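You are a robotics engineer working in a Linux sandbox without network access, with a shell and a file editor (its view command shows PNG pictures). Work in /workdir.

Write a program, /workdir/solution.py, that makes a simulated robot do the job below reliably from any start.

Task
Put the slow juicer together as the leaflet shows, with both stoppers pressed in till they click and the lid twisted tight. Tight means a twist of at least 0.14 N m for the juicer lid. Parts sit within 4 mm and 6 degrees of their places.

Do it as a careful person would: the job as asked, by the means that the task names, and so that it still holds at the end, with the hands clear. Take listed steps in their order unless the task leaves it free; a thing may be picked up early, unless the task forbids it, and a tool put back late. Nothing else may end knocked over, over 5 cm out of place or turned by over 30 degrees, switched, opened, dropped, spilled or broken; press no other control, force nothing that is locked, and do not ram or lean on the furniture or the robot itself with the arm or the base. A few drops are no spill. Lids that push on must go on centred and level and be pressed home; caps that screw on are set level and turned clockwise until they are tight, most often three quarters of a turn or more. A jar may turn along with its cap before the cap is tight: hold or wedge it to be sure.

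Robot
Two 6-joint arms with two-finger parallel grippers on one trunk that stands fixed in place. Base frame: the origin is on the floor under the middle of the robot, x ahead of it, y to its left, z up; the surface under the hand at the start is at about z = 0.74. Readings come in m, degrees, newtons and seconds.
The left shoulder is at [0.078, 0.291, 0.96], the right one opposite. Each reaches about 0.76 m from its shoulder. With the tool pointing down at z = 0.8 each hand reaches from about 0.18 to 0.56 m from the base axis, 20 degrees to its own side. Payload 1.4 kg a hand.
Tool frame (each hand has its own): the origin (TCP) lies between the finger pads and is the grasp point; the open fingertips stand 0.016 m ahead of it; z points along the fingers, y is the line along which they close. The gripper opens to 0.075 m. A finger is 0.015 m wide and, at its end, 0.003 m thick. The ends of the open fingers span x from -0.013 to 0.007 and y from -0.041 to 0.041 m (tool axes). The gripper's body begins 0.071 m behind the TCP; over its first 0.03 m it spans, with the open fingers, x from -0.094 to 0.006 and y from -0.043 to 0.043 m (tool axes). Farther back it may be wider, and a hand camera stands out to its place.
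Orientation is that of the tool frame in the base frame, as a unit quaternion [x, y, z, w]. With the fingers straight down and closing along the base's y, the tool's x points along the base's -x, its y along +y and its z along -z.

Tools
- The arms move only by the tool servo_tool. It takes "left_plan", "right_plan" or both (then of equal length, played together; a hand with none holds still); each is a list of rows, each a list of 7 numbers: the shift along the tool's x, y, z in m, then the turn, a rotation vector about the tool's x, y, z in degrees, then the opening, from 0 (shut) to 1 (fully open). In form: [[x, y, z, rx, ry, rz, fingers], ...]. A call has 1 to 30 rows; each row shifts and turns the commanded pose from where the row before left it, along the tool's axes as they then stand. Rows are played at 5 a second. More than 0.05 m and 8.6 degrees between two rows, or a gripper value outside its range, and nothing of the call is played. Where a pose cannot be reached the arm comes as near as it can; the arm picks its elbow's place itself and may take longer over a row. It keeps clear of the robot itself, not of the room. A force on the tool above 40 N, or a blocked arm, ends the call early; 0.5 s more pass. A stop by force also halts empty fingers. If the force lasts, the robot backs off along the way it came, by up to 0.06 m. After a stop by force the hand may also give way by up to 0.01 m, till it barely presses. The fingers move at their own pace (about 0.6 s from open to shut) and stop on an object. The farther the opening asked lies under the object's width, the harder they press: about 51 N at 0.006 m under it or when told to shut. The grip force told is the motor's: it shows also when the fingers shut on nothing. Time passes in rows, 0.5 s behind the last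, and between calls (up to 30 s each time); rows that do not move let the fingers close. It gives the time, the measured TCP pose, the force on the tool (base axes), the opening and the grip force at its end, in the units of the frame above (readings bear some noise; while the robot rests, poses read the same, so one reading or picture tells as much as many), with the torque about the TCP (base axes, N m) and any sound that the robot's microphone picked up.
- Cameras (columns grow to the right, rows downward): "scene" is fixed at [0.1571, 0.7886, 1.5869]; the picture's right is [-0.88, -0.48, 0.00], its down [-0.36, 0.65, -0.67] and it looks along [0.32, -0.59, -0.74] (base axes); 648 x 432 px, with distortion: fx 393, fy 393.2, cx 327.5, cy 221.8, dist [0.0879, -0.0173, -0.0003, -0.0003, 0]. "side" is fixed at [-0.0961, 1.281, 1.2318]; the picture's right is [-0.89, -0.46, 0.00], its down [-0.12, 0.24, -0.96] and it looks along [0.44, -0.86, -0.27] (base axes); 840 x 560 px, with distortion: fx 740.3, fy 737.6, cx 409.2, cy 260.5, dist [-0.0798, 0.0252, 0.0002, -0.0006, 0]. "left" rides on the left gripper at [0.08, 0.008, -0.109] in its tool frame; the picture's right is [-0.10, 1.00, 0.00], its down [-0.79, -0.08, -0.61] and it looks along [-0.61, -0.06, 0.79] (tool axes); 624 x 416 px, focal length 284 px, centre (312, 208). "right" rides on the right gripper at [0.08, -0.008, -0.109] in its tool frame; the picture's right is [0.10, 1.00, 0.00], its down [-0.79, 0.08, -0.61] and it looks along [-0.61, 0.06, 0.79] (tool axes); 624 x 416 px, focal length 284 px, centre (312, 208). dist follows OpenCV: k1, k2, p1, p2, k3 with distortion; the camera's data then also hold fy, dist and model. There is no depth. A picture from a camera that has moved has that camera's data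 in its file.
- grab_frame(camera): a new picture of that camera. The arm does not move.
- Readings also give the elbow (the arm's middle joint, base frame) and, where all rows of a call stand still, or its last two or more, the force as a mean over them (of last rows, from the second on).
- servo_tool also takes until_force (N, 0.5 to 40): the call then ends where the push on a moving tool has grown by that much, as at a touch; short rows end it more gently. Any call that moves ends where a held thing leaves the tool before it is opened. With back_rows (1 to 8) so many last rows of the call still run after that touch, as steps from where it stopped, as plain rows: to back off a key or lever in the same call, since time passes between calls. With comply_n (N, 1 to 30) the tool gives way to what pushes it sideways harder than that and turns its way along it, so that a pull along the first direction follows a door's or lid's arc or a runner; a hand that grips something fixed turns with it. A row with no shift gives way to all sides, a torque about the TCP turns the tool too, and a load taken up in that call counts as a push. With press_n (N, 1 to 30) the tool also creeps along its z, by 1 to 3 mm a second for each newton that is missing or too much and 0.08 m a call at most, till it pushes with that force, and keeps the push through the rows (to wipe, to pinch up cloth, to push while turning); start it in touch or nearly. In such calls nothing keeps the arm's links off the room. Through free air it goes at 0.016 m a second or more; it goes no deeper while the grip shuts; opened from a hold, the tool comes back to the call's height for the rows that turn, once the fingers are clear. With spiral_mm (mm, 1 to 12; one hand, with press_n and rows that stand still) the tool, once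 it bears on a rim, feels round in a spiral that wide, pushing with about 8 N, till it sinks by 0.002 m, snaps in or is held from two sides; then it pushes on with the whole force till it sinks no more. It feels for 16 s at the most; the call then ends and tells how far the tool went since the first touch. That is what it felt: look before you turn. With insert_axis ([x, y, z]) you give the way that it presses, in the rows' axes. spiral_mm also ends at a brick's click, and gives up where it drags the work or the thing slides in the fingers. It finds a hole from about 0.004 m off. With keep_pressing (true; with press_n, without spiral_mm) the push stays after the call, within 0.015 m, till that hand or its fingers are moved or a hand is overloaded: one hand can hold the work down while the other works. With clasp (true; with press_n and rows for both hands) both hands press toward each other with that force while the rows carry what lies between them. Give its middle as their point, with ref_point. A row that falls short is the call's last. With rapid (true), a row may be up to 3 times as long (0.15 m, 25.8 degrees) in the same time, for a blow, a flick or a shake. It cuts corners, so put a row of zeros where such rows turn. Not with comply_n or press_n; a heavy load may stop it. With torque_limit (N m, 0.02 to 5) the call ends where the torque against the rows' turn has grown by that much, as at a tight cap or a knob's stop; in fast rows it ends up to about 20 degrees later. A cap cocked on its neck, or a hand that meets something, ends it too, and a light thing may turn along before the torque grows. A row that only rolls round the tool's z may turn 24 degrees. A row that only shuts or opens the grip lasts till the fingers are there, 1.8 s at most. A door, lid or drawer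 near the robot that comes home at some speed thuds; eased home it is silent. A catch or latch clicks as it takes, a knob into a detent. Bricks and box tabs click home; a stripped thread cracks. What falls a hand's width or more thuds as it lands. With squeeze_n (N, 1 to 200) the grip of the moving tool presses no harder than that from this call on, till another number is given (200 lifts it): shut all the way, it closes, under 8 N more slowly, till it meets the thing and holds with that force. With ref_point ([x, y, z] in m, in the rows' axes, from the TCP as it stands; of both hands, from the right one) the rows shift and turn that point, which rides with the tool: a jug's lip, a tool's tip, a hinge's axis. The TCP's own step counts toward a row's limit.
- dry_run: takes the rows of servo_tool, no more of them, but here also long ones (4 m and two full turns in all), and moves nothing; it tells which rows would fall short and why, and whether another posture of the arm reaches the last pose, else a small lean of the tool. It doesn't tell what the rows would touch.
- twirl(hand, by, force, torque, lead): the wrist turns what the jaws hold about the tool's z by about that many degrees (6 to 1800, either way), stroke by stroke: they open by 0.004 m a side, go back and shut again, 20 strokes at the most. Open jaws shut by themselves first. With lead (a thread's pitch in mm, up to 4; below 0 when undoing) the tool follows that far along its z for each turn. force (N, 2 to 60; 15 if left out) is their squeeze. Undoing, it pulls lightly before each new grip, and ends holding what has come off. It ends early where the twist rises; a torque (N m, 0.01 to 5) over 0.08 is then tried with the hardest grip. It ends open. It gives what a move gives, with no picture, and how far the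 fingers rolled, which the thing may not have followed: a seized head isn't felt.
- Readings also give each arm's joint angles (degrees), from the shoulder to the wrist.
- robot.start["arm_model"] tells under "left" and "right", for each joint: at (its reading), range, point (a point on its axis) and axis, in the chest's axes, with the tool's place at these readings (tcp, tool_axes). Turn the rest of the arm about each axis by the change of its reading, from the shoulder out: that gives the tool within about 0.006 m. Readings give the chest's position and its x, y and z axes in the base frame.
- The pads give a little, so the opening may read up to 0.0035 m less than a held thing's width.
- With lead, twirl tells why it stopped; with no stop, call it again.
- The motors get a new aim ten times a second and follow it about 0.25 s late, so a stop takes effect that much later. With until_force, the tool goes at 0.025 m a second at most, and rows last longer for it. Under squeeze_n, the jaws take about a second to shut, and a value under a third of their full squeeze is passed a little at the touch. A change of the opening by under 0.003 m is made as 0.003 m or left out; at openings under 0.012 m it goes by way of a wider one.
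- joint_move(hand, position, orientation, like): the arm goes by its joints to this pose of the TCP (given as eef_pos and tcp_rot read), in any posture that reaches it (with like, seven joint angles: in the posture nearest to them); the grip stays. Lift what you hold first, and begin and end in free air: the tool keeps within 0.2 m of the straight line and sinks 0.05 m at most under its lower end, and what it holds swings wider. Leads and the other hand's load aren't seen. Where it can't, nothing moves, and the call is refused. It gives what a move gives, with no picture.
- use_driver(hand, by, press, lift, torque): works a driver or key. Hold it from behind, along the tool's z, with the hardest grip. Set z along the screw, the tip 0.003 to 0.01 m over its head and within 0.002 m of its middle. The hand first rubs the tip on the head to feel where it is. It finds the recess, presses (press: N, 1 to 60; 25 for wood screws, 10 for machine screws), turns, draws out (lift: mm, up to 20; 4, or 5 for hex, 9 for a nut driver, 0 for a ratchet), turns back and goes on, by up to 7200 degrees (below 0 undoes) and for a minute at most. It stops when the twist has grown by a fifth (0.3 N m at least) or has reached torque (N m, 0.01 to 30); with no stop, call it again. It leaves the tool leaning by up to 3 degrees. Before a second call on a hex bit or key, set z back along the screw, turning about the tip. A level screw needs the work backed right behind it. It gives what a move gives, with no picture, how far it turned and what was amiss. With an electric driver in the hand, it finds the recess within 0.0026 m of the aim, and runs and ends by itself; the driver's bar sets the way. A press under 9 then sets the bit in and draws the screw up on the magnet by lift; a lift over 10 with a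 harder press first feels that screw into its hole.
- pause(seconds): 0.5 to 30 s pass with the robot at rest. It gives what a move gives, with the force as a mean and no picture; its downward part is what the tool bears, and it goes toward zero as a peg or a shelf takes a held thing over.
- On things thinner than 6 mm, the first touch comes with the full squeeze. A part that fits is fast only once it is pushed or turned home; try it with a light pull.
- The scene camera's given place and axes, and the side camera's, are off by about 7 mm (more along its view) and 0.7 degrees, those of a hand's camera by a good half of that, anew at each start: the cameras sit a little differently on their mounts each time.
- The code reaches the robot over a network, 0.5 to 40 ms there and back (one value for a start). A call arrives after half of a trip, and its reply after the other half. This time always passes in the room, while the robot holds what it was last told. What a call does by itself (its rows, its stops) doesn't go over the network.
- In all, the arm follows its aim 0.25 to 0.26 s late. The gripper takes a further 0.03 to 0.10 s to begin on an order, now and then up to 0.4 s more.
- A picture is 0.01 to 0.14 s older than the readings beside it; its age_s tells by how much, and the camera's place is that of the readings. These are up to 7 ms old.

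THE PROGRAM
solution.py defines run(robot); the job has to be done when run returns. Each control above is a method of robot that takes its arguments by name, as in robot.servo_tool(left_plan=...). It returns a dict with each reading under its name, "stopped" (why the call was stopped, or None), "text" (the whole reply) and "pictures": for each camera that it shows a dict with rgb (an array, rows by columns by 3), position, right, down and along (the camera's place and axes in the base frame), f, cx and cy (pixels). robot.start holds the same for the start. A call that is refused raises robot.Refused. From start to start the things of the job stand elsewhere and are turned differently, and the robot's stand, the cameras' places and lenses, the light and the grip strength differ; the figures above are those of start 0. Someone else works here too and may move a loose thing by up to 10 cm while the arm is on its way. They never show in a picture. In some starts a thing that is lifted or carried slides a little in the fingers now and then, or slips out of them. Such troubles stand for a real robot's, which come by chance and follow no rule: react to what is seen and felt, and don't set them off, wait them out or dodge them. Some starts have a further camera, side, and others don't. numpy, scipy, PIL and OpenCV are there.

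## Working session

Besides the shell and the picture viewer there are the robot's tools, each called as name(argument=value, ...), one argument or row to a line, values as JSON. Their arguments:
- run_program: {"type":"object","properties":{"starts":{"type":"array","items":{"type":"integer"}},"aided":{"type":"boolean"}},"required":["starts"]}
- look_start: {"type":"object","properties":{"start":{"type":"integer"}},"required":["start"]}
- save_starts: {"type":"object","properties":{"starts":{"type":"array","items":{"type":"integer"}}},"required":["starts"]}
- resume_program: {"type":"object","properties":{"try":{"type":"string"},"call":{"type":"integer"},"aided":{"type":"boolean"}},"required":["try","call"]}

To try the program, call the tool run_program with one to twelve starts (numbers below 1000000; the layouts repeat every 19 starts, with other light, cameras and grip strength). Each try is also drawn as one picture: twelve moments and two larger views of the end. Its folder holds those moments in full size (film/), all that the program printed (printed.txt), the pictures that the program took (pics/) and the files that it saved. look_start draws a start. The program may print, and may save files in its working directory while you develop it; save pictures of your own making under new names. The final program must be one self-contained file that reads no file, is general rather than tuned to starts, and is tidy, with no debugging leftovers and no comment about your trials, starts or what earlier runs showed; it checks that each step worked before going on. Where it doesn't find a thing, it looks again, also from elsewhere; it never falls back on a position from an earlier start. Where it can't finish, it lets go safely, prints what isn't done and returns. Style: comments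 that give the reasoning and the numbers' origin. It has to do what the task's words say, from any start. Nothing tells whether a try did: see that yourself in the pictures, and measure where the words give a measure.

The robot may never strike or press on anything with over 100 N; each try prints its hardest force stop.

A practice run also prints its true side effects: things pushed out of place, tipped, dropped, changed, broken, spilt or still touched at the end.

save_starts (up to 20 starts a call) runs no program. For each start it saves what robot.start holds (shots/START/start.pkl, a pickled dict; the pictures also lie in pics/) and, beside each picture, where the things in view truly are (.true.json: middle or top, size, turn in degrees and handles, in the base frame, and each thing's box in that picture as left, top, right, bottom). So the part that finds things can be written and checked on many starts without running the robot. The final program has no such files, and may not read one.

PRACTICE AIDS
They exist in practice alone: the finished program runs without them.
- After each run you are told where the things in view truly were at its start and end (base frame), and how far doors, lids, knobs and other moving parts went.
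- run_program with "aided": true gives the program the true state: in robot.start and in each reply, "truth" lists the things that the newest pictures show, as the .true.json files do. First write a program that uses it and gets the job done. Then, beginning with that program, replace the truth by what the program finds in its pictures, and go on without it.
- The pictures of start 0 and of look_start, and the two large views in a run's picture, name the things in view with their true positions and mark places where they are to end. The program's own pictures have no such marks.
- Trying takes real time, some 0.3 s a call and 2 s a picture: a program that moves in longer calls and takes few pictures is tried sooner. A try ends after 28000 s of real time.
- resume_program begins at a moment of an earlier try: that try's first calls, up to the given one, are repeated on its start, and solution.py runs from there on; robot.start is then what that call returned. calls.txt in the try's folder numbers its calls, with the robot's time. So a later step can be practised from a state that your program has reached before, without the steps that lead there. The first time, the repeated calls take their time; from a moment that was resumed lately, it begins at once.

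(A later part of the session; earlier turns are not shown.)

```bash
cd /workdir; cat src/c_arm.py src/e_world.py src/e_xfind.py
```

```text
# ---------------------------------------------------------------------------
# The arms: geometry, and the errors that lie between their readings and the truth.
# ---------------------------------------------------------------------------

# Lengths and joint ranges are those of robot.start["arm_model"], the ranges less about 3 degrees.
UPPER_ARM, FOREARM, FOREARM_SET, WRIST = 0.264, 0.245, 0.06, 0.074
TOOL = shift(0.0437, 0, 0.1664)
JOINT_LOW = np.array([-145, -85, 15, -86, 5, -115]) * DEG
JOINT_HIGH = np.array([170, 115, 172, 86, 175, 115]) * DEG
STIFFNESS = np.array([400, 400, 350, 18, 20, 15])  # N m per radian, from leaning on the table
FULL_GAP = 0.075

# A finger in slices, in mm and tool axes, as measured in the hand's own picture:
# z, lowest x, highest x, and its thickness at those two.
FINGER = np.array([(16.5, -6, 5.5, 2.4, 2.4), (1.5, -19, 6, 3, 5.2), (-11, -31, 6, 3, 7.4), (-38, -57, 6, 4, 19),
                   (-46, -68, 7, 6, 22.5), (-56, -94, 7.7, 22.7, 22.7), (-66, -94, 7.7, 22.7, 22.7)]) * MM
# Its outline in that picture (x, distance from the pad's face, z), for finding the camera's mount.
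FINGER_OUTLINE = np.array([(-55.8, 3, -37.5), (-24.4, 0.5, -4.3), (-6.1, 0.1, 16.1), (5, 0.2, 16.7), (6, 2.4, 15.9),
                           (5.8, 5.2, 1.5), (6, 7.4, -11.3), (5.5, 22.1, -45.4), (7.7, 22.7, -54)]) * MM
CARRIAGE = np.array([(x, y, z) for x in (-94, 7) for y in (-52, 52) for z in (-101, -66)]) * MM


def finger_slices(gap, levels=FINGER[:, 0]):
    """Corners of the fingers' slices: (finger, slice, corner, xyz)."""
    x0, x1, t0, t1 = (np.interp(-levels, -FINGER[:, 0], column) for column in FINGER.T[1:])
    one = np.array([(x0, 0 * t0, levels), (x1, 0 * t1, levels), (x1, t1, levels), (x0, t0, levels)])
    one = one.transpose(2, 0, 1) + [0, gap / 2, 0]
    return np.array([one, one * [1, -1, 1]])


@lru_cache
def hand_balls(gap):
    """The hand as balls (x, y, z, radius) in tool axes. The fingers are points, too close for a wall to pass."""
    balls = [(*corner, 0) for corner in finger_slices(gap, np.arange(16.5, -60, -3) * MM).reshape(-1, 3)]
    for finger in finger_slices(gap, np.array([16.5, 9, 1.5, -8, -20, -34, -50, -65]) * MM):
        for corners in finger:
            spacing = 0.006 + 0.14 * (FINGER[0, 0] - corners[0, 2])
            for a, b in zip(corners, np.roll(corners, -1, 0)):
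                n = int(np.ceil(norm(b - a) / spacing))
                balls += [(*(a + (b - a) * i / n), 0) for i in range(1, n)]
    balls += [(x, y, -0.083, 0.018) for x in (-0.08, -0.056, -0.032, -0.008) for y in np.linspace(-0.036, 0.036, 4)]
    balls += [(-0.0437, 0, z, 0.031) for z in (-0.11, -0.135, -0.16, -0.18)]  # the gripper's motor
    balls += [(x, 0, -0.128, 0.009) for x in np.arange(-0.005, 0.075, 0.012)]  # the camera's boom
    return np.array(balls + [(0.089, 0, -0.121, 0.021)])  # the camera


# Balls on the links: link number, place in that link's axes, radius.
LINK_BALLS = np.array([(0, 0, 0, -0.06, 0.045), (1, 0, 0, 0, 0.05), (2, 0, 0, 0, 0.05), (3, 0, 0, 0, 0.04)]
                      + [(1, 0, 0, z, 0.038) for z in (0.055, 0.105, 0.16, 0.21)]
                      + [(2, -FOREARM_SET, 0, z, 0.036) for z in (0.03, 0.075, 0.12, 0.16, 0.2)]
                      + [(3, -0.047, 0, WRIST, 0.037), (3, -0.03, 0, 0.03, 0.03)])


class Arm:
    """One arm. Its share of the world's state vector holds the errors of its readings."""
    # Joint offsets, pose of the foot, sag per N m, camera mount, and what is left at any one posture.
    OFFSET, FOOT, SAG, MOUNT, LOCAL = slice(0, 6), slice(6, 12), slice(12, 18), slice(18, 24), slice(24, 30)
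    # Their means and spreads, from comparing readings with pictures of known things.
    MEAN = np.r_[np.zeros(10), -0.7 * DEG, 0, np.array([0, 0.03, 0.07, 0.3, 0.5, 0]) * DEG, np.zeros(12)]
    SPREAD = np.r_[np.array([0.6, 0.7, 0.8, 2.2, 1.5, 3.2]) * DEG, spread(7, 7, 0.5, 0.3),
                   np.array([0.01, 0.04, 0.08, 0.2, 0.3, 0.01]) * DEG, spread(3, 5, 0.3, 0.3),
                   spread(0.6, 0.6, 0.2, 0.2)]

    def __init__(self, world, name):
        self.world, self.name = world, name
        self.side = 1 if name == "left" else -1
        self.shoulder = np.array([0.06, 0.3 * self.side, 0.96])
        self.state = world.enlarge(self.MEAN, self.SPREAD)
        right = unit(np.array([-0.097 * self.side, 0.995, 0]))
        along = unit(np.array([-0.608, -0.0592 * self.side, 0.7915]))
        self.mount = frame(np.c_[right, np.cross(along, right), along], (0.08, 0.0075 * self.side, -0.109))
        self.read(world.robot.start)
        self.aim, self.opening = self.reading, FULL_GAP
        self.q_seen = self.q
        self.load, self.trim = None, np.zeros(3)

    def read(self, reply):
        axes = Rotation.from_quat(reply[self.name + "_tcp_rot"]).as_matrix()
        self.reading = frame(axes, reply[self.name + "_eef_pos"])
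        self.q = self.solve(self.reading)[0]
        self.gap = reply[self.name + "_finger_gap"]
        self.force, self.torque = np.array(reply[self.name + "_wrist_force"]), np.array(reply[self.name + "_ft_torque"])

    def links(self, q):
        """Frames of the six links and the tool, by the arm's drawing."""
        q, side = np.moveaxis(q, -1, 0), self.side
        frames = [shift(*self.shoulder) @ turn(Z, -side * q[0])]
        for link in (shift(0.02) @ turn(Y, q[1]), shift(z=UPPER_ARM) @ turn(Y, q[2]),
                     shift(-FOREARM_SET, 0, FOREARM) @ turn(Y, q[3]),
                     shift(z=WRIST) @ turn(X, side * (np.pi / 2 - q[4])), turn(Z, -side * q[5]), TOOL):
            frames.append(frames[-1] @ link)
        return frames

    def solve(self, tool):
        """Joint angles for a tool pose, elbow up and bent by 6 degrees at least, and the reach that is to spare."""
        wrist = tool @ inv(TOOL)
        x, y, z = np.moveaxis(wrist[..., :3, 3] - self.shoulder, -1, 0)
        bearing = np.arctan2(y, x)
        axes = turn(Z, -bearing) @ wrist
        pitch = wrap(np.arctan2(axes[..., 0, 2], axes[..., 2, 2]) - 0.75 * np.pi) + 0.75 * np.pi
        out, up = np.hypot(x, y) - 0.02 - WRIST * np.sin(pitch), z - WRIST * np.cos(pitch)
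        forearm = np.hypot(FOREARM, FOREARM_SET)
        cosine = (out ** 2 + up ** 2 - UPPER_ARM ** 2 - forearm ** 2) / (2 * UPPER_ARM * forearm)
        bend = np.arccos(np.clip(cosine, -1, np.cos(6 * DEG)))
        lift = np.arctan2(out, up) - np.arctan2(forearm * np.sin(bend), UPPER_ARM + forearm * np.cos(bend))
        elbow = bend + np.arctan2(FOREARM_SET, FOREARM)
        swivel = np.pi / 2 + self.side * np.arcsin(np.clip(axes[..., 1, 2], -1, 1))
        roll = -self.side * np.arctan2(axes[..., 1, 0], axes[..., 1, 1])
        q = np.stack([-self.side * bearing, lift, elbow, pitch - lift - elbow, swivel, roll], -1)
        return q, UPPER_ARM + forearm - np.hypot(out, up)

    def joint_error(self, q, errors):
        """The joints' offsets, and their sag under the links' weight (kg and places fitted to pictures)."""
        frames, torque = self.links(q), np.zeros(np.shape(q))
        for link, mass, place in ((1, 1.4, (0, 0, 0.13)), (2, 0.98, (-0.05, 0, 0.12)),
                                  (3, 0.47, (0, 0, 0.06)), (5, 1.0, (0.01, 0, 0.07))):
            for joint in range(1, min(link, 4) + 1):
                axis = frames[joint][..., :3, Y] if joint < 4 else -self.side * frames[joint][..., :3, X]
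                lever = apply(frames[link], place) - frames[joint][..., :3, 3]
                torque[..., joint] += 9.81 * mass * np.cross(lever, axis)[..., Z]
        return errors[..., self.OFFSET] + errors[..., self.SAG] * torque

    def foot(self, errors):
        return shift(*self.shoulder) @ nudge(errors[..., self.FOOT]) @ shift(*-self.shoulder)

    def true_links(self, q, state=None):
        errors = (self.world.state if state is None else state)[..., self.state]
        frames = self.foot(errors) @ np.array(self.links(q + self.joint_error(q, errors)))
        frames[-1] = frames[-1] @ nudge(errors[..., self.LOCAL])
        return frames

    def pose(self, state=None):
        """Where the tool truly is."""
        return self.true_links(self.q, state)[-1]

    def joints_for(self, tool):
        """The joint readings at which the tool truly has this pose, and their room to the limits.

        Each 1.5 mm of spare reach after the first count like a degree of room."""
        errors = self.world.state[self.state]
        q, spare = self.solve(inv(self.foot(errors)) @ tool @ inv(nudge(errors[self.LOCAL])))
        q = q - self.joint_error(q, errors)
        return q, np.minimum(np.minimum(q - JOINT_LOW, JOINT_HIGH - q).min(-1), (spare / (1.5 * MM) - 1) * DEG)

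    def link_balls(self, frames):
        places = [apply(frames[int(ball[0])], ball[1:4]) for ball in LINK_BALLS]
        return np.stack(places, -2), LINK_BALLS[:, 4]

    def balls(self, q):
        """The whole arm, coarsely, at these joint readings."""
        frames, hand = self.true_links(q), hand_balls(round(self.gap, 3))
        hand = np.vstack([hand[hand[:, 3] > 0], [(-0.03, 0, -0.04, 0.055), (0, 0, 0, 0.012 + self.gap / 2)]])
        places, radii = self.link_balls(frames)
        return np.vstack([places, apply(frames[-1], hand[:, :3])]), np.r_[radii, hand[:, 3]]


# ---------------------------------------------------------------------------
# What is known: one Kalman filter over the errors of arms and cameras and the poses of all parts.
# ---------------------------------------------------------------------------

STANDING, LYING = spread(1, 0.15, 0.15, 1), spread(1, 1, 1, 1)  # doubt about a part upright on the table, and otherwise


class Part:
    """A thing whose pose is reckoned from the table, from the hand that holds it, or from the base."""

    def __init__(self, world, name):
        self.world, self.name = world, name
        self.shape = SHAPES["stopper" if "stopper" in name else name]
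        self.state = world.enlarge(np.zeros(6), STANDING)
        self.known, self.parent, self.rest, self.play = False, None, np.eye(4), STANDING
        self.failures, self.turned, self.done = 0, 0.0, False
        self.missed = 0  # pictures in a row that should have shown it and didn't
        self.step = STEPS.get(name)

    def pose(self, state=None):
        own = self.rest @ nudge((self.world.state if state is None else state)[..., self.state])
        return own if self.parent is None else self.parent.pose(state) @ own

    def put(self, pose, doubt, parent=None, play=None):
        """Starts afresh from this pose. Play is how far the part may have shifted between two looks."""
        self.known, self.parent, self.missed = True, parent, 0
        self.rest = pose if parent is None else inv(parent.pose()) @ pose
        self.play = doubt if play is None else play
        self.world.forget(self.state, 0, doubt)
        self.world.state[self.state] = 0


class World:
    # The share of a shape's edges that a picture has to confirm, and what it may where the thing isn't.
    GOOD, GOOD_IN_SHADE, BARE = 0.33, 0.52, 0.22

    def __init__(self, robot):
        self.robot, self.state, self.covariance = robot, np.zeros(0), np.zeros((0, 0))
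        self.arms = [Hand(self, "left"), Hand(self, "right")]
        self.room_cameras = {name: self.enlarge(np.zeros(6), spread(7, 12, 0.7, 0.7))
                             for name in ("scene", "side") if name in robot.start["pictures"]}
        self.parts = {name: Part(self, name) for name in ["base", "leaflet", *STEPS]}
        self.base = self.parts["base"]
        self.fixtures = [(SHAPES["stand"], shift(z=TABLE))]
        self.table = None  # an outline within which there surely is table
        self.reserved = []  # outlines on the table that have to stay free
        self.clicks = 0

    def enlarge(self, mean, doubt):
        start = len(self.state)
        self.state = np.r_[self.state, mean]
        self.covariance = np.pad(self.covariance, (0, len(mean)))
        self.covariance[start:, start:] = np.diag(doubt ** 2)
        return np.arange(start, len(self.state))

    def forget(self, indices, keep, doubt):
        """Scales what is known about these states and adds new doubt."""
        self.covariance[indices] *= keep
        self.covariance[:, indices] *= keep
        self.covariance[indices, indices] += doubt ** 2

    def follow(self, arm, q):
        """An arm's local error fades as its joints move; 10 degrees is a guess at how fast."""
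        keep, local = np.exp(-norm(q - arm.q_seen) / (10 * DEG)), arm.state[Arm.LOCAL]
        self.state[local] *= keep
        self.forget(local, keep, Arm.SPREAD[Arm.LOCAL] * np.sqrt(1 - keep ** 2))
        arm.q_seen = q

    def known_parts(self):
        return [part for part in self.parts.values() if part.known]

    def things(self, *without):
        return self.fixtures + [(part.shape, part.pose()) for part in self.known_parts() if part not in without]

    def view(self, camera, picture=None):
        view = View(picture or self.robot.grab_frame(camera=camera)["pictures"][camera])
        view.name, view.arm = camera, next((arm for arm in self.arms if arm.name == camera), None)
        if view.arm:
            view.q, view.gap = view.arm.q, view.arm.gap
            view.cover_hand(view.arm.mount @ nudge(self.state[view.arm.state[Arm.MOUNT]]), view.gap)
        for arm in self.arms:
            places, radii = arm.balls(arm.q)
            count = len(LINK_BALLS) if arm is view.arm else len(radii)
            view.cover_balls(apply(inv(self.camera(view)), places[:count]), radii[:count])
        return view

    def camera(self, view, state=None):
        state = self.state if state is None else state
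        if view.arm is None:
            return view.given @ nudge(state[..., self.room_cameras[view.name]])
        return view.arm.true_links(view.q, state)[-1] @ view.arm.mount @ nudge(state[..., view.arm.state[Arm.MOUNT]])

    def linearise(self, pose_for):
        """A pose that depends on the state, and its step per change of the state."""
        poses = pose_for(self.state + 1e-6 * np.eye(len(self.state) + 1, len(self.state), -1))
        return poses[0], step_between(poses[0], poses[1:]).T / 1e-6

    def absorb(self, pose_for, fit, gate=np.inf):
        """Kalman update with a fitted pose, twice over as the first errors are large. False if it jars."""
        before = self.state
        for _ in range(2):
            pose, rates = self.linearise(pose_for)
            surprise = step_between(pose, fit.pose) + fit.step + rates @ (self.state - before)
            weight = inv(rates @ self.covariance @ rates.T + fit.noise)
            fit.jar = surprise @ weight @ surprise
            if fit.jar > gate:
                self.state = before
                return False
            gain = self.covariance @ rates.T @ weight
            self.state = before + gain @ surprise
        self.covariance -= gain @ rates @ self.covariance
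        self.covariance = (self.covariance + self.covariance.T) / 2
        return True

    def scene(self, view, without=None):
        to_camera = inv(self.camera(view))
        return [(shape, to_camera @ pose) for shape, pose in self.things(without)]

    def fit_fingers(self, view):
        def pose_for(state):
            return inv(view.arm.mount @ nudge(state[..., view.arm.state[Arm.MOUNT]]))

        pose, rates = self.linearise(pose_for)
        fit = Fit(lambda at, _: Edges.of_fingers(view, at, view.gap), pose, rates @ self.covariance @ rates.T)
        if fit.quality > self.GOOD:
            self.absorb(pose_for, fit, 30)
        return fit

    def fit_part(self, view, part, loose=0, shaded=False):
        """Looks for a part near where it is thought to be; it may have shifted by loose times its play.

        In deep shade the paints can't be trusted, and any edge has to do."""
        def pose_for(state):
            return inv(self.camera(view, state)) @ part.pose(state)

        def edges_at(pose, spacing):
            return Edges.of_shape(view, part.shape, pose, others, spacing, shaded)

        if view.arm:
            self.follow(view.arm, view.q)
        others = self.scene(view, part)
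        pose, rates = self.linearise(pose_for)
        doubt = rates @ self.covariance @ rates.T + np.diag((spread(0.3, 0.3, 0.3, 0.3) + loose * part.play) ** 2)
        fit = Fit(edges_at, pose, doubt)
        fit.good = fit.quality > (self.GOOD_IN_SHADE if shaded else self.GOOD)
        if fit.good and not self.absorb(pose_for, fit, 25):
            fit.good = False
            if loose:
                self.forget(part.state, 1, loose * part.play)
                fit.good = self.absorb(pose_for, fit, 40)
        return fit

    def study(self, view, watched=None):
        """Updates everything from one picture, the largest landmarks first. Returns the watched part's fit."""
        to_camera = inv(self.camera(view))

        def size(part):
            middle, radius = part.shape.ball()
            middle = apply(to_camera @ part.pose(), middle)
            off_axis = np.arccos(unit(middle)[Z]) - np.arcsin(min(radius / norm(middle), 1))
            return radius / norm(middle) * (off_axis < 50 * DEG) * (0.3 if part.name in FAINT else 1)

        for part in sorted(self.known_parts(), key=size, reverse=True):
            if part is not watched and size(part) > (0.02 if view.arm else 0):
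                fit = self.fit_part(view, part)
                if fit.support > (25 if view.arm else 8):
                    part.missed = 0 if fit.good else part.missed + (fit.quality < self.BARE)
        fit = None
        for loose, shaded in ((1, False), (3, False), (0, True)) if watched else ():
            fit = self.fit_part(view, watched, loose, shaded)
            if fit.good:
                watched.missed = 0
                break
        return fit


FAINT = ("juice cup", "bowl", "leaflet")  # poor landmarks: clear, or only roughly measured

# ---------------------------------------------------------------------------
# Finding a thing anywhere on the table.
# ---------------------------------------------------------------------------

WHOLE_TABLE = np.array([(0.1, -0.75), (0.95, 0.75)])  # a little more than the arms can reach
# Weights of brightness, the two colour differences and edge strength. Shadows make brightness the least sure.
WEIGHTS = np.array([0.6, 1, 1, 0.12], np.float32)


def unexplained(world, view):
    """The picture's colours and edge strength, and a last channel that is 0 where something known is seen."""
    size, rows, columns = 4, *view.covered.shape
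    pixels = np.stack(np.meshgrid(np.arange(1.5, columns, size), np.arange(1.5, rows, size)), -1)
    rays = unit(np.dstack([(pixels - view.centre) / view.f, np.ones(pixels.shape[:2])]))
    known = np.isfinite(cast_scene(world.scene(view), rays.reshape(-1, 3))[:, 0]).reshape(rays.shape[:2])
    known = cv2.resize(known.astype(np.uint8), (columns, rows), interpolation=cv2.INTER_NEAREST)
    free = 1 - cv2.dilate(known | view.covered | view.own_hand, np.ones((5, 5), np.uint8)).astype(np.float32)
    edge = sum(np.sum(slope ** 2, 2) for slope in view.slope(1.0))
    edge /= edge + 9 * np.median(edge)  # half strength at three times the picture's grain
    return np.dstack([view.colour, edge]) * WEIGHTS * free[..., None], free


def expected(shape, pose, points, eyes, blur):
    """What the eyes would see toward these points, on average, if the shape stood at that pose."""
    total = 0
    for eye in apply(inv(pose), eyes):
        rays = unit(apply(inv(pose), points.reshape(-1, 3)) - eye)
        rims, _, paints = shape.outline(eye, blur)
        off = np.full(len(rays), np.inf)
        if CLEAR in paints:
            off = cKDTree(unit(rims[paints == CLEAR] - eye)).query(rays)[0] * norm(eye)
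        total += np.c_[PAINT[shape.cast(eye, rays)[:, 1].astype(int)], np.exp(-0.5 * (off / blur) ** 2)]
    return (total * WEIGHTS / len(eyes)).astype(np.float32).reshape(*points.shape[:-1], 4)


def candidates(world, shape, views, area, stance, yaws):
    """The likeliest poses of a thing on the table, each with a vote from 0 to 1.

    All pictures are laid onto a few level planes and averaged. What truly is there stays sharp in that
    average and the rest smears out, so it can be matched with the same average made from the shape."""
    body = apply(stance, shape.skin)
    radius = norm(body[:, :2], axis=1).max()
    cell = np.clip(radius / 12, 2.5 * MM, 10 * MM)
    levels = np.linspace(2 * MM, min(body[:, Z].max() - 1 * MM, 0.085), 4)
    reach = int(radius / cell) + 4

    def planes(xs, ys):
        return np.stack(np.meshgrid(levels, xs, ys, indexing="ij"), -1)[..., [1, 2, 0]]

    places = planes(*(np.arange(low - reach * cell, high + reach * cell, cell) for low, high in area.T))
    places = (places + [0, 0, TABLE]).astype(np.float32)
    total, weight, eyes = 0, 0, []
    for view in views:
        camera = world.camera(view)
        eyes.append(camera[:3, 3] - [*area.mean(0), TABLE])
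        pixels = view.pixels(apply(inv(camera).astype(np.float32), places)).reshape(-1, places.shape[2], 2)
        features, free = unexplained(world, view)
        total, weight = total + view.at(features, pixels), weight + view.at(free, pixels)
    # One picture's worth of bare table goes in too, so that a place seen by few counts for less.
    bare = np.float32([*PAINT[GREY], 0.2]) * WEIGHTS
    seen = ((total + 0.5 * bare) / (weight[..., None] + 0.5)).reshape(*places.shape[:-1], 4)
    channels = 4 if any(cone[5] == CLEAR for cone in shape.cones) else 3
    seen, window, votes = seen[..., :channels], planes(*[np.arange(-reach, reach + 1) * cell] * 2), []
    for yaw in yaws:
        pose = turn(Z, yaw) @ stance
        model = expected(shape, pose, window, np.array(eyes[::len(eyes) // 5 + 1]), cell)[..., :channels]
        near = shape.distance(apply(inv(pose), window.reshape(-1, 3))).reshape(window.shape[:-1]) < 4 * cell
        alike = apart = 0
        for plane, pattern, mask in zip(seen, model, near.any(0, keepdims=True).astype(np.float32).repeat(4, 0)):
            pattern = (pattern - np.average(pattern.reshape(-1, channels), 0, mask.ravel())) * mask[..., None]
            alike += sum(cv2.filter2D(plane[..., k], -1, pattern[..., k]) for k in range(channels))
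            apart += (np.sum(pattern ** 2) + cv2.filter2D(np.sum(plane ** 2, 2), -1, mask)
                      - np.sum(cv2.filter2D(plane, -1, mask) ** 2, 2) / mask.sum())
        votes.append(2 * alike / apart)
    yaws, votes = yaws[np.argmax(votes, 0)], np.max(votes, 0)
    found, spots = [], places[0, ..., :2]
    votes[np.any((spots < area[0]) | (spots > area[1]), -1)] = -1
    for _ in range(5):
        best = np.unravel_index(votes.argmax(), votes.shape)
        found.append((votes[best], shift(*spots[best], TABLE) @ turn(Z, yaws[best]) @ stance))
        votes[norm(spots - spots[best], axis=-1) < max(0.6 * radius, 0.02)] = -1
    return found


def likely_poses(part, views, area, fallen=False):
    """The best candidates for a part that stands or, if it may have fallen, lies in any way."""
    stances = [(part.shape.stance, part.shape.yaws)]
    for stance in part.shape.falls if fallen else ():
        stances.append((stance, part.shape.yaws if stance[Z, Z] < -0.99 else np.arange(0, 360, 15) * DEG))
    options = sum((candidates(part.world, part.shape, views, area, *stance) for stance in stances), [])
    options.sort(key=lambda option: -option[0])
    return [option for option in options[:8] if option[0] > 0.7 * options[0][0]]


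def lettering(world, views, side):
    """How bright the tray is where PULP and JUICE would be printed if they were on this side."""
    x, y = np.meshgrid(np.r_[-116:-80:4, 82:118:4], side * np.arange(42, 54, 3))
    points, light = np.c_[x.ravel(), y.ravel(), np.full(x.size, 10)] * MM, []
    for view in views:
        seen = apply(inv(world.camera(view)) @ world.base.pose(), points)
        free = view.shows(seen) & (cast_scene(world.scene(view), unit(seen))[:, 0] > norm(seen, axis=1) - 5 * MM)
        light += list(view.at(view.colour, view.pixels(seen))[free, 0])
    return np.median(light) if light else 0


def find(part, views, options, needed):
    """Tries each (vote, pose) by fitting the part's edges there in all pictures, and keeps the best."""
    world, part.known, last = part.world, False, part.pose()
    before, trials = (world.state, world.covariance, part.rest, part.parent, part.play), []
    for vote, pose in options:
        # The nearest pictures go first. The base has to start with the room cameras, as the arms still err.
        if part is not world.base:
            views = sorted(views, key=lambda view: norm(world.camera(view)[:3, 3] - pose[:3, 3]))
        standing = np.allclose(pose[Z], part.shape.stance[Z] + [0, 0, 0, TABLE])
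        across = 3 + 0.06 * part.shape.radius / MM
        doubt, play = (spread(across, 0.15, 0.15, 8), STANDING) if standing else (spread(across, across, 8, 8), LYING)
        for yaw in (0, np.pi) if part.name == "bowl" else (0,):
            world.state, world.covariance = (np.copy(array) for array in before[:2])
            part.put(pose @ turn(Z, yaw), doubt, play=play)
            fits = [world.fit_part(view, part) for view in views]
            support = np.sqrt([fit.support for fit in fits])
            quality = support @ [fit.quality for fit in fits] / (support.sum() + 5)
            if quality > needed:
                trials.append((quality + 0.3 * vote, (world.state, world.covariance, part.rest, None, play)))
    world.state, world.covariance, part.rest, part.parent, part.play = max([(0, before), *trials], key=lambda t: t[0])[1]
    part.known = bool(trials)
    if part.known and part is world.base:
        # Its two ends look alike. At first the lettering tells them apart, later the way it stood before.
        if world.table is None:
            wrong_way = lettering(world, views, 1) > lettering(world, views, -1)
        else:
            wrong_way = part.pose()[:, X] @ last[:, X] < 0
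        if wrong_way:
            part.put(part.pose() @ turn(Z, np.pi), STANDING)
    return part.known
```

```bash
cd /workdir; cat src/f_hand.py src/g_plan.py
```

```text
# ---------------------------------------------------------------------------
# Moving an arm without touching anything.
# ---------------------------------------------------------------------------

def eased(length):
    """Shares of a way that is so many full rows long; it starts and ends gently, or the soft joints swing."""
    count = int(length) + 3
    speed = np.minimum(np.minimum(np.arange(count), np.arange(count)[::-1]) + 0.7, 2.5)
    return np.cumsum(speed) / speed.sum()


def raised(pose, height):
    return shift(z=height) @ pose


def backed_off(tool, distance):
    """The empty hand comes and goes halfway between upright and along its fingers."""
    away = unit([0, 0, 1] - tool[..., :3, Z]) * distance
    return shift(*np.moveaxis(away, -1, 0)) @ tool


PARKED = (0.22, 0.5, 1.02, 30, 15)  # out of the other arm's way and of the room cameras' sight lines


class Hand(Arm):
    TRAVEL_ROOM = 15 * MM  # kept on the way: the tool sags by a centimetre while it moves

    @property
    def other(self):
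        return next(arm for arm in self.world.arms if arm is not self)

    def clearance(self, q, gap, skip=(), load=None, extra=(), later=False):
        """For each row of joint readings, the least distance to anything, up to 3 cm.

        The load is a shape with its pose in tool axes; extra are more shapes with their poses.
        Later, the other arm will be parked."""
        frames, hand = self.true_links(q), hand_balls(round(gap, 3))
        if load:
            rim = apply(load[1], load[0].skin)
            hand = np.vstack([hand, np.c_[rim, np.zeros(len(rim))]])
        links, link_radii = self.link_balls(frames)
        outer = LINK_BALLS[:, 0] >= 2
        places = np.concatenate([apply(frames[-1], hand[:, :3]), links[:, outer]], 1)
        radii = np.r_[hand[:, 3], link_radii[outer] + 0.015]  # the motors' edges stand out of the links' balls
        guarded = np.r_[hand[:, X] < 0.01, link_radii[outer] > 0]
        # The fingertips have to go down to the table for flat parts, so they get 3 mm of credit there.
        # While a part's place is unknown, all that is lower than the tallest loose part counts as taken.
        floor = TABLE + 0.11 * any(not self.world.parts[name].known for name in STEPS)
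        least = np.minimum((places[..., Z] - radii - floor + 3 * MM * (radii == 0)).min(1), 0.03)
        low, high = (places - radii[:, None]).min(1) - 0.03, (places + radii[:, None]).max(1) + 0.03
        for shape, pose in self.world.things(self.load, *skip) + list(extra):
            corners = apply(pose, shape.corners)
            start, end = corners.min(0), corners.max(0)
            near = np.flatnonzero(np.all((low < end) & (high > start), 1))
            reach = radii[:, None] + 0.03
            i, j = np.nonzero(np.all((places[near] + reach > start) & (places[near] - reach < end), 2))
            gaps = shape.distance(apply(inv(pose), places[near[i], j])) - radii[j] - shape.margin * guarded[j]
            np.minimum.at(least, near[i], gaps)
        # The other arm and this arm's own first links, against the larger balls and a tenth of the small ones.
        coarse = (radii > 0) | (np.arange(len(radii)) % 10 == 0)
        there, sizes = self.other.balls(self.other.posture(*PARKED) if later else self.other.q)
        gaps = cdist(places[:, coarse].reshape(-1, 3), there) - sizes - 0.02
        least = np.minimum(least, (gaps.min(1).reshape(len(q), -1) - radii[coarse]).min(1))
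        coarse[len(hand):] = False
        coarse &= np.r_[abs(hand[:, X] + TOOL[0, 3]) > 0.04, np.zeros(outer.sum(), bool)]
        inner = LINK_BALLS[:, 0] <= 2
        gaps = norm(places[:, coarse, None] - links[:, None, inner], axis=3) - link_radii[inner]
        return np.minimum(least, (gaps.min(2) - radii[coarse]).min(1))

    def posture(self, x, y, z, heading, tilt):
        """Joint readings for a pose given in m and degrees for the left hand, or for its mirror image."""
        return self.joints_for(tool_at(x, y * self.side, z, heading * DEG * self.side, tilt * DEG))[0]

    def carried(self):
        return self.load and (self.load.shape, inv(self.pose()) @ self.load.pose())

    def length(self, a, b):
        """About how far the hand goes between two postures; the factors are the joints' levers in m."""
        return norm((a - b) * [0.55, 0.55, 0.45, 0.25, 0.2, 0.16], axis=-1)

    def route(self, goal):
        """Postures to go through to the goal: the shortest free way among more and more random ones."""
        random, ends, load = np.random.default_rng(0), np.array([self.q, goal]), self.carried()
        gap, tools, nodes = max(self.gap, self.opening), self.true_links(ends)[-1], ends
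        room = np.minimum(self.TRAVEL_ROOM, self.clearance(ends, gap, load=load) - 1.5 * MM)

        @lru_cache(None)
        def free(i, j):
            q = np.linspace(nodes[i], nodes[j], int(self.length(nodes[i], nodes[j]) / 0.012) + 5)
            # Near an end that is itself close to something, the room asked for grows gradually.
            needed = np.minimum((room + 0.12 * self.length(q[:, None], ends)).min(1), self.TRAVEL_ROOM)
            return np.all(self.clearance(q, gap, load=load) >= needed)

        # Mostly the way leads up and toward the shoulder. At the end of the reach it may have to go sideways.
        for count, up, across in (0, 0, 0), (40, 0.08, 0.04), (120, 0.05, 0.06), (240, 0.06, 0.07):
            if count:
                vias = between(*tools, random.choice([0, 0, 0.25, 0.5, 0.75, 1, 1], count))
                offsets = random.normal([0, 0, up], [across, across, 0.7 * up], (count, 3))
                vias[:, :3, 3] += offsets * random.uniform(0.4, 2, (count, 1))
                vias[:, :2, 3] += (self.shoulder[:2] - vias[:, :2, 3]) * random.uniform(0, 3 * up, (count, 1))
                q = np.clip(self.joints_for(vias)[0], JOINT_LOW, JOINT_HIGH)
                nodes = np.vstack([nodes, q[self.clearance(q, gap, load=load) > self.TRAVEL_ROOM]])
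            cost = self.length(nodes[:, None], nodes) + 0.05  # a link that is blocked gets cost 0
            # Links are tried only as a way needs them. In a hard case those at the two ends are all tried first.
            links = [(i, j) for i in (0, 1) for j in range(2, len(nodes)) if count > 40]
            for _ in range(60 + 2 * count):
                for i, j in links:
                    cost[i, j] = cost[j, i] = cost[i, j] * free(i, j)
                total, previous = dijkstra(cost, indices=1, return_predecessors=True)
                if np.isinf(total[0]):
                    break
                way = [0]
                while way[-1] != 1:
                    way.append(previous[way[-1]])
                links = [sorted(link) for link in zip(way, way[1:])]
                if all(free(*link) for link in links):
                    return nodes[way[1:]]
        raise NoWay(f"the {self.name} hand finds no free way")

    def play(self, aims, **options):
        """Sends the rows that lead through these poses, given as the readings show them."""
        aims = np.array([self.aim, *aims])
        steps = step_between(aims[:-1], aims[1:]) / [1, 1, 1, DEG, DEG, DEG]
        rows = [[*step, self.opening / FULL_GAP] for step in steps.tolist()]
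        self.aim, robot = aims[-1], self.world.robot
        for part in np.array_split(rows, -(-len(rows) // 30)):
            try:
                reply = robot.servo_tool(**{self.name + "_plan": part.tolist()}, **options)
            except robot.Refused as refusal:
                self.aim = self.reading
                raise Trouble(str(refusal)) from refusal
            for arm in self.world.arms:
                arm.read(reply)
            self.world.clicks += "snap" in str(reply.get("heard"))
            if reply["stopped"] or any("out of reach" in key for key in reply):
                self.aim = self.reading
                if "left the tool" in str(reply["stopped"]):
                    raise Dropped("a part has slipped out of the fingers")
                if reply["stopped"]:
                    raise Trouble(reply["stopped"])
                return

    def travel(self, goal):
        """Goes by a free way to these joint readings."""
        q, aims = self.q, []
        for via in self.route(goal):
            # A row may be 0.05 m and 8.6 degrees long; a load is carried at three quarters of that pace.
            tools = self.links(np.linspace(q, via, 21))[-1]
            steps = 20 * step_between(tools[:-1], tools[1:]) / np.repeat([0.046, 8 * DEG], 3)
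            length = norm(steps.reshape(-1, 3), axis=1).max() / (0.75 if self.load else 1)
            aims += list(self.links(q + np.outer(np.r_[eased(length), 1], via - q))[-1])
            q = via
        self.play(aims)
        if self.length(self.q, goal) > 0.05:
            raise Trouble(f"the {self.name} hand is held up on its way")
        # Rows are relative, so the aim is only reckoned. At rest in free air the reading tells about where it is.
        self.aim, self.trim = between(self.aim, self.reading, 0.3), np.zeros(3)

    def aim_for(self, tool, push=(0, 0, 0)):
        """The aim at which the tool has this true pose while its fingertips push with that force."""
        q, room = self.joints_for(tool)
        if np.min(room) < -5 * DEG:  # less than that is made up by the margins, or missed by a few millimetres
            raise NoWay(f"the {self.name} hand can't reach that far")
        q = np.clip(q, JOINT_LOW - 2 * DEG, JOINT_HIGH + 2 * DEG)
        tips = apply(self.links(q + 1e-6 * np.eye(7, 6, -1))[-1], PAD)
        return self.links(q + (tips[1:] - tips[0]) / 1e-6 @ push / STIFFNESS)[-1]

    def slide(self, tool, pace=20 * MM, push=(0, 0, 0)):
        """Goes straight to a true tool pose."""
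        goal = shift(*self.trim) @ self.aim_for(tool, push)
        step = step_between(self.aim, goal)
        length = max(norm(step[:3]) / pace, norm(step[3:]) / (5 * DEG))
        self.play(between(self.aim, goal, eased(length)))

    def steer(self, tool):
        """A slide through free air. Friction leaves the joints short of their aim; the next slide makes up for it."""
        self.slide(tool)
        missing = self.aim_for(tool)[:3, 3] - self.reading[:3, 3]
        self.trim += 0.6 * np.clip(missing, -4 * MM, 4 * MM)
        return missing

    def line_up(self, tool, within, level=False):
        """Steers to a pose, if need be a few times. Returns by how much it is missed, with level only sideways."""
        for _ in range(3):
            missed = norm(self.steer(tool)[:3 - level])
            if missed < within:
                break
        return missed

    def relax(self):
        """Takes off what push is left."""
        self.play(between(self.aim, shift(*self.trim) @ self.reading, eased(1)))

    def wiggle(self):
        """Two small circles. A chamfer can't centre a part against the joints' friction, unless these move."""
        angles, radii = np.arange(18) * 45 * DEG, np.r_[2, [4] * 14, 2, 0, 0] * MM
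        self.play(shift(radii * np.cos(angles), radii * np.sin(angles)) @ self.aim)

    def back_off(self, distance, move=backed_off):
        """Backs off, or rises, by that much or as far as the joints allow."""
        tools = np.array([move(self.pose(), share * distance) for share in np.linspace(0, 1, 12)])
        reached = np.cumprod(self.joints_for(tools)[1] > -4 * DEG).sum()
        if reached > 1 and distance > 0:
            self.slide(tools[reached - 1])

    def fingers(self, opening, **options):
        self.opening = opening
        self.play([self.aim], **options)

    def look(self, watched=None):
        return self.world.study(self.world.view(self.name), watched)


# ---------------------------------------------------------------------------
# Choosing hand and grip. The arms are short for this table, so most grips have to be tilted.
# ---------------------------------------------------------------------------

TILTS = np.arange(-30, 86, 5) * DEG
HEADINGS = np.arange(0, 360, 10) * DEG
PAD, PAD_RADIUS = np.array([-2, 0, 9]) * MM, 7.5 * MM  # the largest circle on a fingertip, in tool axes
Grip = namedtuple("Grip", "tool width cost")  # the tool's pose in the part's axes, at heading 0


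def grips_for(part):
    holds = part.step.holds if part.step else RING_HOLDS
    # After a failure, grips between the grid's angles and dearer ones get their chance.
    grips, random = [], np.random.default_rng(part.failures)
    twist, tip = random.uniform(-1, 1, 2) * [5 * DEG, 2.5 * DEG] * (part.failures > 0)
    for rank, (width, lowest, wall, past) in enumerate(np.array(holds) * MM):
        for offset in sorted({-wall, wall}):
            for tilt in TILTS + tip:
                height = lowest + PAD_RADIUS * (np.cos(tilt) + abs(np.sin(tilt)))
                tool = turn(Z, twist) @ tool_at(past, offset, height, 0, tilt) @ shift(*-PAD)
                # At about 25 degrees the camera has a good view of both the part and what lies below it.
                cost = rank + ((tilt - 25 * DEG) / (40 * DEG)) ** 2
                grips.append(Grip(tool, width, cost + random.uniform(0, min(1.5 * part.failures, 4))))
    return grips


def opening_for(grip, spare):
    return min(grip.width + 2 * spare, FULL_GAP)


def stance_costs(hand, part, pose, grips, rise, spare, any_yaw=False):
    """Cost of taking or leaving the part at this pose, for each grip and heading; infinite where it can't be.

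    The hand has to fit there open by spare a side, to back off, and to rise with the part."""
    itself = [] if any_yaw else [(part.shape, pose)]
    costs = np.full((len(grips), len(HEADINGS)), np.inf)
    tools = pose @ turn(Z, HEADINGS) @ np.array([grip.tool for grip in grips])[:, None]
    widths = np.array([grip.width for grip in grips])
    for grip in {grip.width: grip for grip in grips}.values():
        g, h = np.nonzero((widths == grip.width)[:, None] & (hand.joints_for(tools)[1] > 0))
        room, gap = np.full(len(g), np.inf), np.full(len(g), np.inf)
        moves = [(backed_off, distance * MM) for distance in (0, 12, 28, 50)]
        moves += [(raised, height) for height in np.linspace(rise, 0, int(rise / 0.03) + 1, endpoint=False)]
        for move, distance in moves:
            if not len(g):
                break
            q, joint_room = hand.joints_for(move(tools[g, h], distance))
            if move is raised:
                free = hand.clearance(q, grip.width, skip=[part], later=True)
            else:
                free = hand.clearance(q, opening_for(grip, spare), skip=[part], extra=itself, later=True)
            room, gap = np.minimum(room, joint_room), np.minimum(gap, free)
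            keep = (room > 0) & (gap > 1 * MM)
            g, h, room, gap = g[keep], h[keep], room[keep], gap[keep]
        swivel = hand.joints_for(tools[g, h])[0][:, 4:] - [np.pi / 2, 0]
        costs[g, h] = (3 * np.exp(-room / (4 * DEG)) + 6 * np.exp(-gap / (2.5 * MM)) + 0.3 * (swivel ** 2).sum(1))
    return costs


def seat_of(part):
    """The part's final pose. Only base and bowl have a yaw that counts."""
    support = part.world.parts[part.step.support]
    seat = support.pose() @ shift(part.step.x * MM, 0, part.step.z * MM)
    if part.name == "sieve" and support.done:  # the sieve has more play than its cup, so it can take up half of that one's
        seat = shift(*-offset_of(support)[:2] / 2) @ seat
    return seat


def offset_of(part):
    """Where the part's foot is from its seat, in the room's axes."""
    return part.pose()[:3, 3] - seat_of(part)[:3, 3]


def lift_for(part):
    """How far the part has to go straight up to be free."""
    offset = offset_of(part)
    return max(0.04, (part.step.over + 15) * MM - offset[Z]) if norm(offset[:2]) < 0.02 else 0.04


def spare_for(part):
    """How far the open fingers stay off a part that they are to take; less where there is little room."""
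    return 5 * MM if norm(offset_of(part)[:2]) < 0.02 else 9 * MM


def stuck(part):
    """Whether the part is centred on its seat and may be partly pushed or screwed on."""
    offset = offset_of(part)
    return (part.name in STICKING and norm(offset[:2]) < 4 * MM and offset[Z] < (part.step.rest + 4) * MM
            and lean_of(part.pose()) < 6 * DEG)


def free_spots(part, count):
    """Places on the table where the part has room, those first that both hands reach well."""
    world, spots = part.world, []
    taken = [footprint(apply(pose, shape.skin)) for shape, pose in world.things(part)] + world.reserved
    for x in np.arange(0.22, 0.66, 0.02):
        for y in np.arange(-0.56, 0.57, 0.02):
            room = min(-cv2.pointPolygonTest(outline, (x, y), True) for outline in taken) - part.shape.radius
            if room > 12 * MM and cv2.pointPolygonTest(world.table, (x, y), True) > 0.5 * part.shape.radius:
                awkward = sorted(abs(norm(hand.shoulder[:2] - (x, y)) - 0.4) for hand in world.arms)
                spots.append((awkward[0] + 0.5 * awkward[1] - 2 * min(room, 0.06), x, y))
    chosen = []
    for _, *spot in sorted(spots):
        if len(chosen) < count and all(norm(np.subtract(spot, other)) > 0.05 for other in chosen):
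            chosen.append(spot)
    return [shift(*spot, TABLE) @ turn(Z, yaw_of(seat_of(part))) for spot in chosen]


class Carry(namedtuple("Carry", "cost hand grip heading yaw spot aside", defaults=[(0, 0)])):
    """Taking a part at a heading in its own axes, and leaving it turned by yaw on a spot, or else on its seat."""

    def grasp(self, part):
        return part.pose() @ turn(Z, self.heading) @ self.grip.tool

    def goal(self, part):
        return shift(*self.aside) @ (seat_of(part) if self.spot is None else self.spot) @ turn(Z, self.yaw)

    def height(self, part):
        return part.pose()[Z, 3] - self.goal(part)[Z, 3]

    def tool(self, part, height):
        """The tool's pose that puts the part, as it now lies in the hand, this far over the goal."""
        return raised(self.goal(part), height) @ inv(part.pose()) @ self.hand.pose()


def carries(part, grips, takes, leaves, spot=None):
    """The cheapest carry for each yaw, given each hand's stance costs at the two ends."""
    best, own = [], np.array([[grip.cost] for grip in grips])
    for k, yaw in enumerate(HEADINGS):
        total = own + np.array(takes) + np.roll(leaves, -k, -1)
        a, g, h = np.unravel_index(total.argmin(), total.shape)
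        best.append(Carry(total[a, g, h], part.world.arms[a], grips[g], HEADINGS[h], yaw, spot))
    return best


def cheapest(options):
    if not options:
        raise NoWay("there is no room on the table")
    return min(options, key=lambda option: option.cost)


def seat_costs(part, grips):
    pose = raised(seat_of(part), 6 * MM * (part.name == "seal"))  # on its last bit, the fingers may brush the bowl's rim
    return np.array([stance_costs(hand, part, pose, grips, (part.step.over + 15) * MM, 5 * MM) for hand in part.world.arms])


def plan_carry(part):
    """The carry to the seat or, if there is no good one, to a spot from which there is."""
    grips, hands, stride = grips_for(part), part.world.arms, part.step.period // 10
    seat = seat_costs(part, grips)
    here = [stance_costs(hand, part, part.pose(), grips, lift_for(part), spare_for(part)) for hand in hands]
    if part.name in TWISTED:  # the more headings a grip has on the seat, the fewer strokes it takes
        seat += 20 / np.maximum(np.isfinite(seat).sum(-1, keepdims=True) - 1, 0.1)
    best = cheapest(carries(part, grips, here, seat)[::stride])
    own = np.array([[grip.cost] for grip in grips])
    second_carry = 3  # what one more carry is worth, in the units of the stance costs
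    if stuck(part) or np.isfinite(best.cost) and best.cost < (own + here).min() + (own + seat).min() + second_carry:
        return best
    for spot in free_spots(part, 10):
        there = [stance_costs(hand, part, spot, grips, 0.04, 9 * MM, any_yaw=True) for hand in hands]
        onward = np.array([carry.cost for carry in carries(part, grips, there, seat)])
        for k, carry in enumerate(carries(part, grips, here, there, spot)):
            best = cheapest([best, carry._replace(cost=carry.cost + np.roll(onward, k)[::stride].min() + second_carry)])
    return best


def plan_aside(part):
    """The carry to any free spot."""
    grips, hands = grips_for(part), part.world.arms
    here = [stance_costs(hand, part, part.pose(), grips, 0.04, 9 * MM) for hand in hands]
    options = []
    for spot in free_spots(part, 4):
        there = [stance_costs(hand, part, spot, grips, 0.04, 9 * MM, any_yaw=True) for hand in hands]
        options += carries(part, grips, here, there, spot)
    return cheapest(options)


def plan_way_out(part, carry, origin):
    """The carry that leaves a held part on the table, with the grip as it is."""
    grip = carry.grip._replace(tool=inv(part.pose()) @ carry.hand.pose())
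    spots = free_spots(part, 10) + [origin] * bool(abs(origin[Z, 3] - TABLE) < 2 * MM and lean_of(origin) < 2 * DEG)
    costs = np.array([stance_costs(carry.hand, part, spot, [grip], 0.04, 5 * MM)[0] for spot in spots])
    if not np.isfinite(costs).any():
        raise NoWay(f"there is no place to put the {part.name} down")
    s, h = np.unravel_index(costs.argmin(), costs.shape)
    return carry._replace(spot=spots[s], yaw=HEADINGS[h])
```

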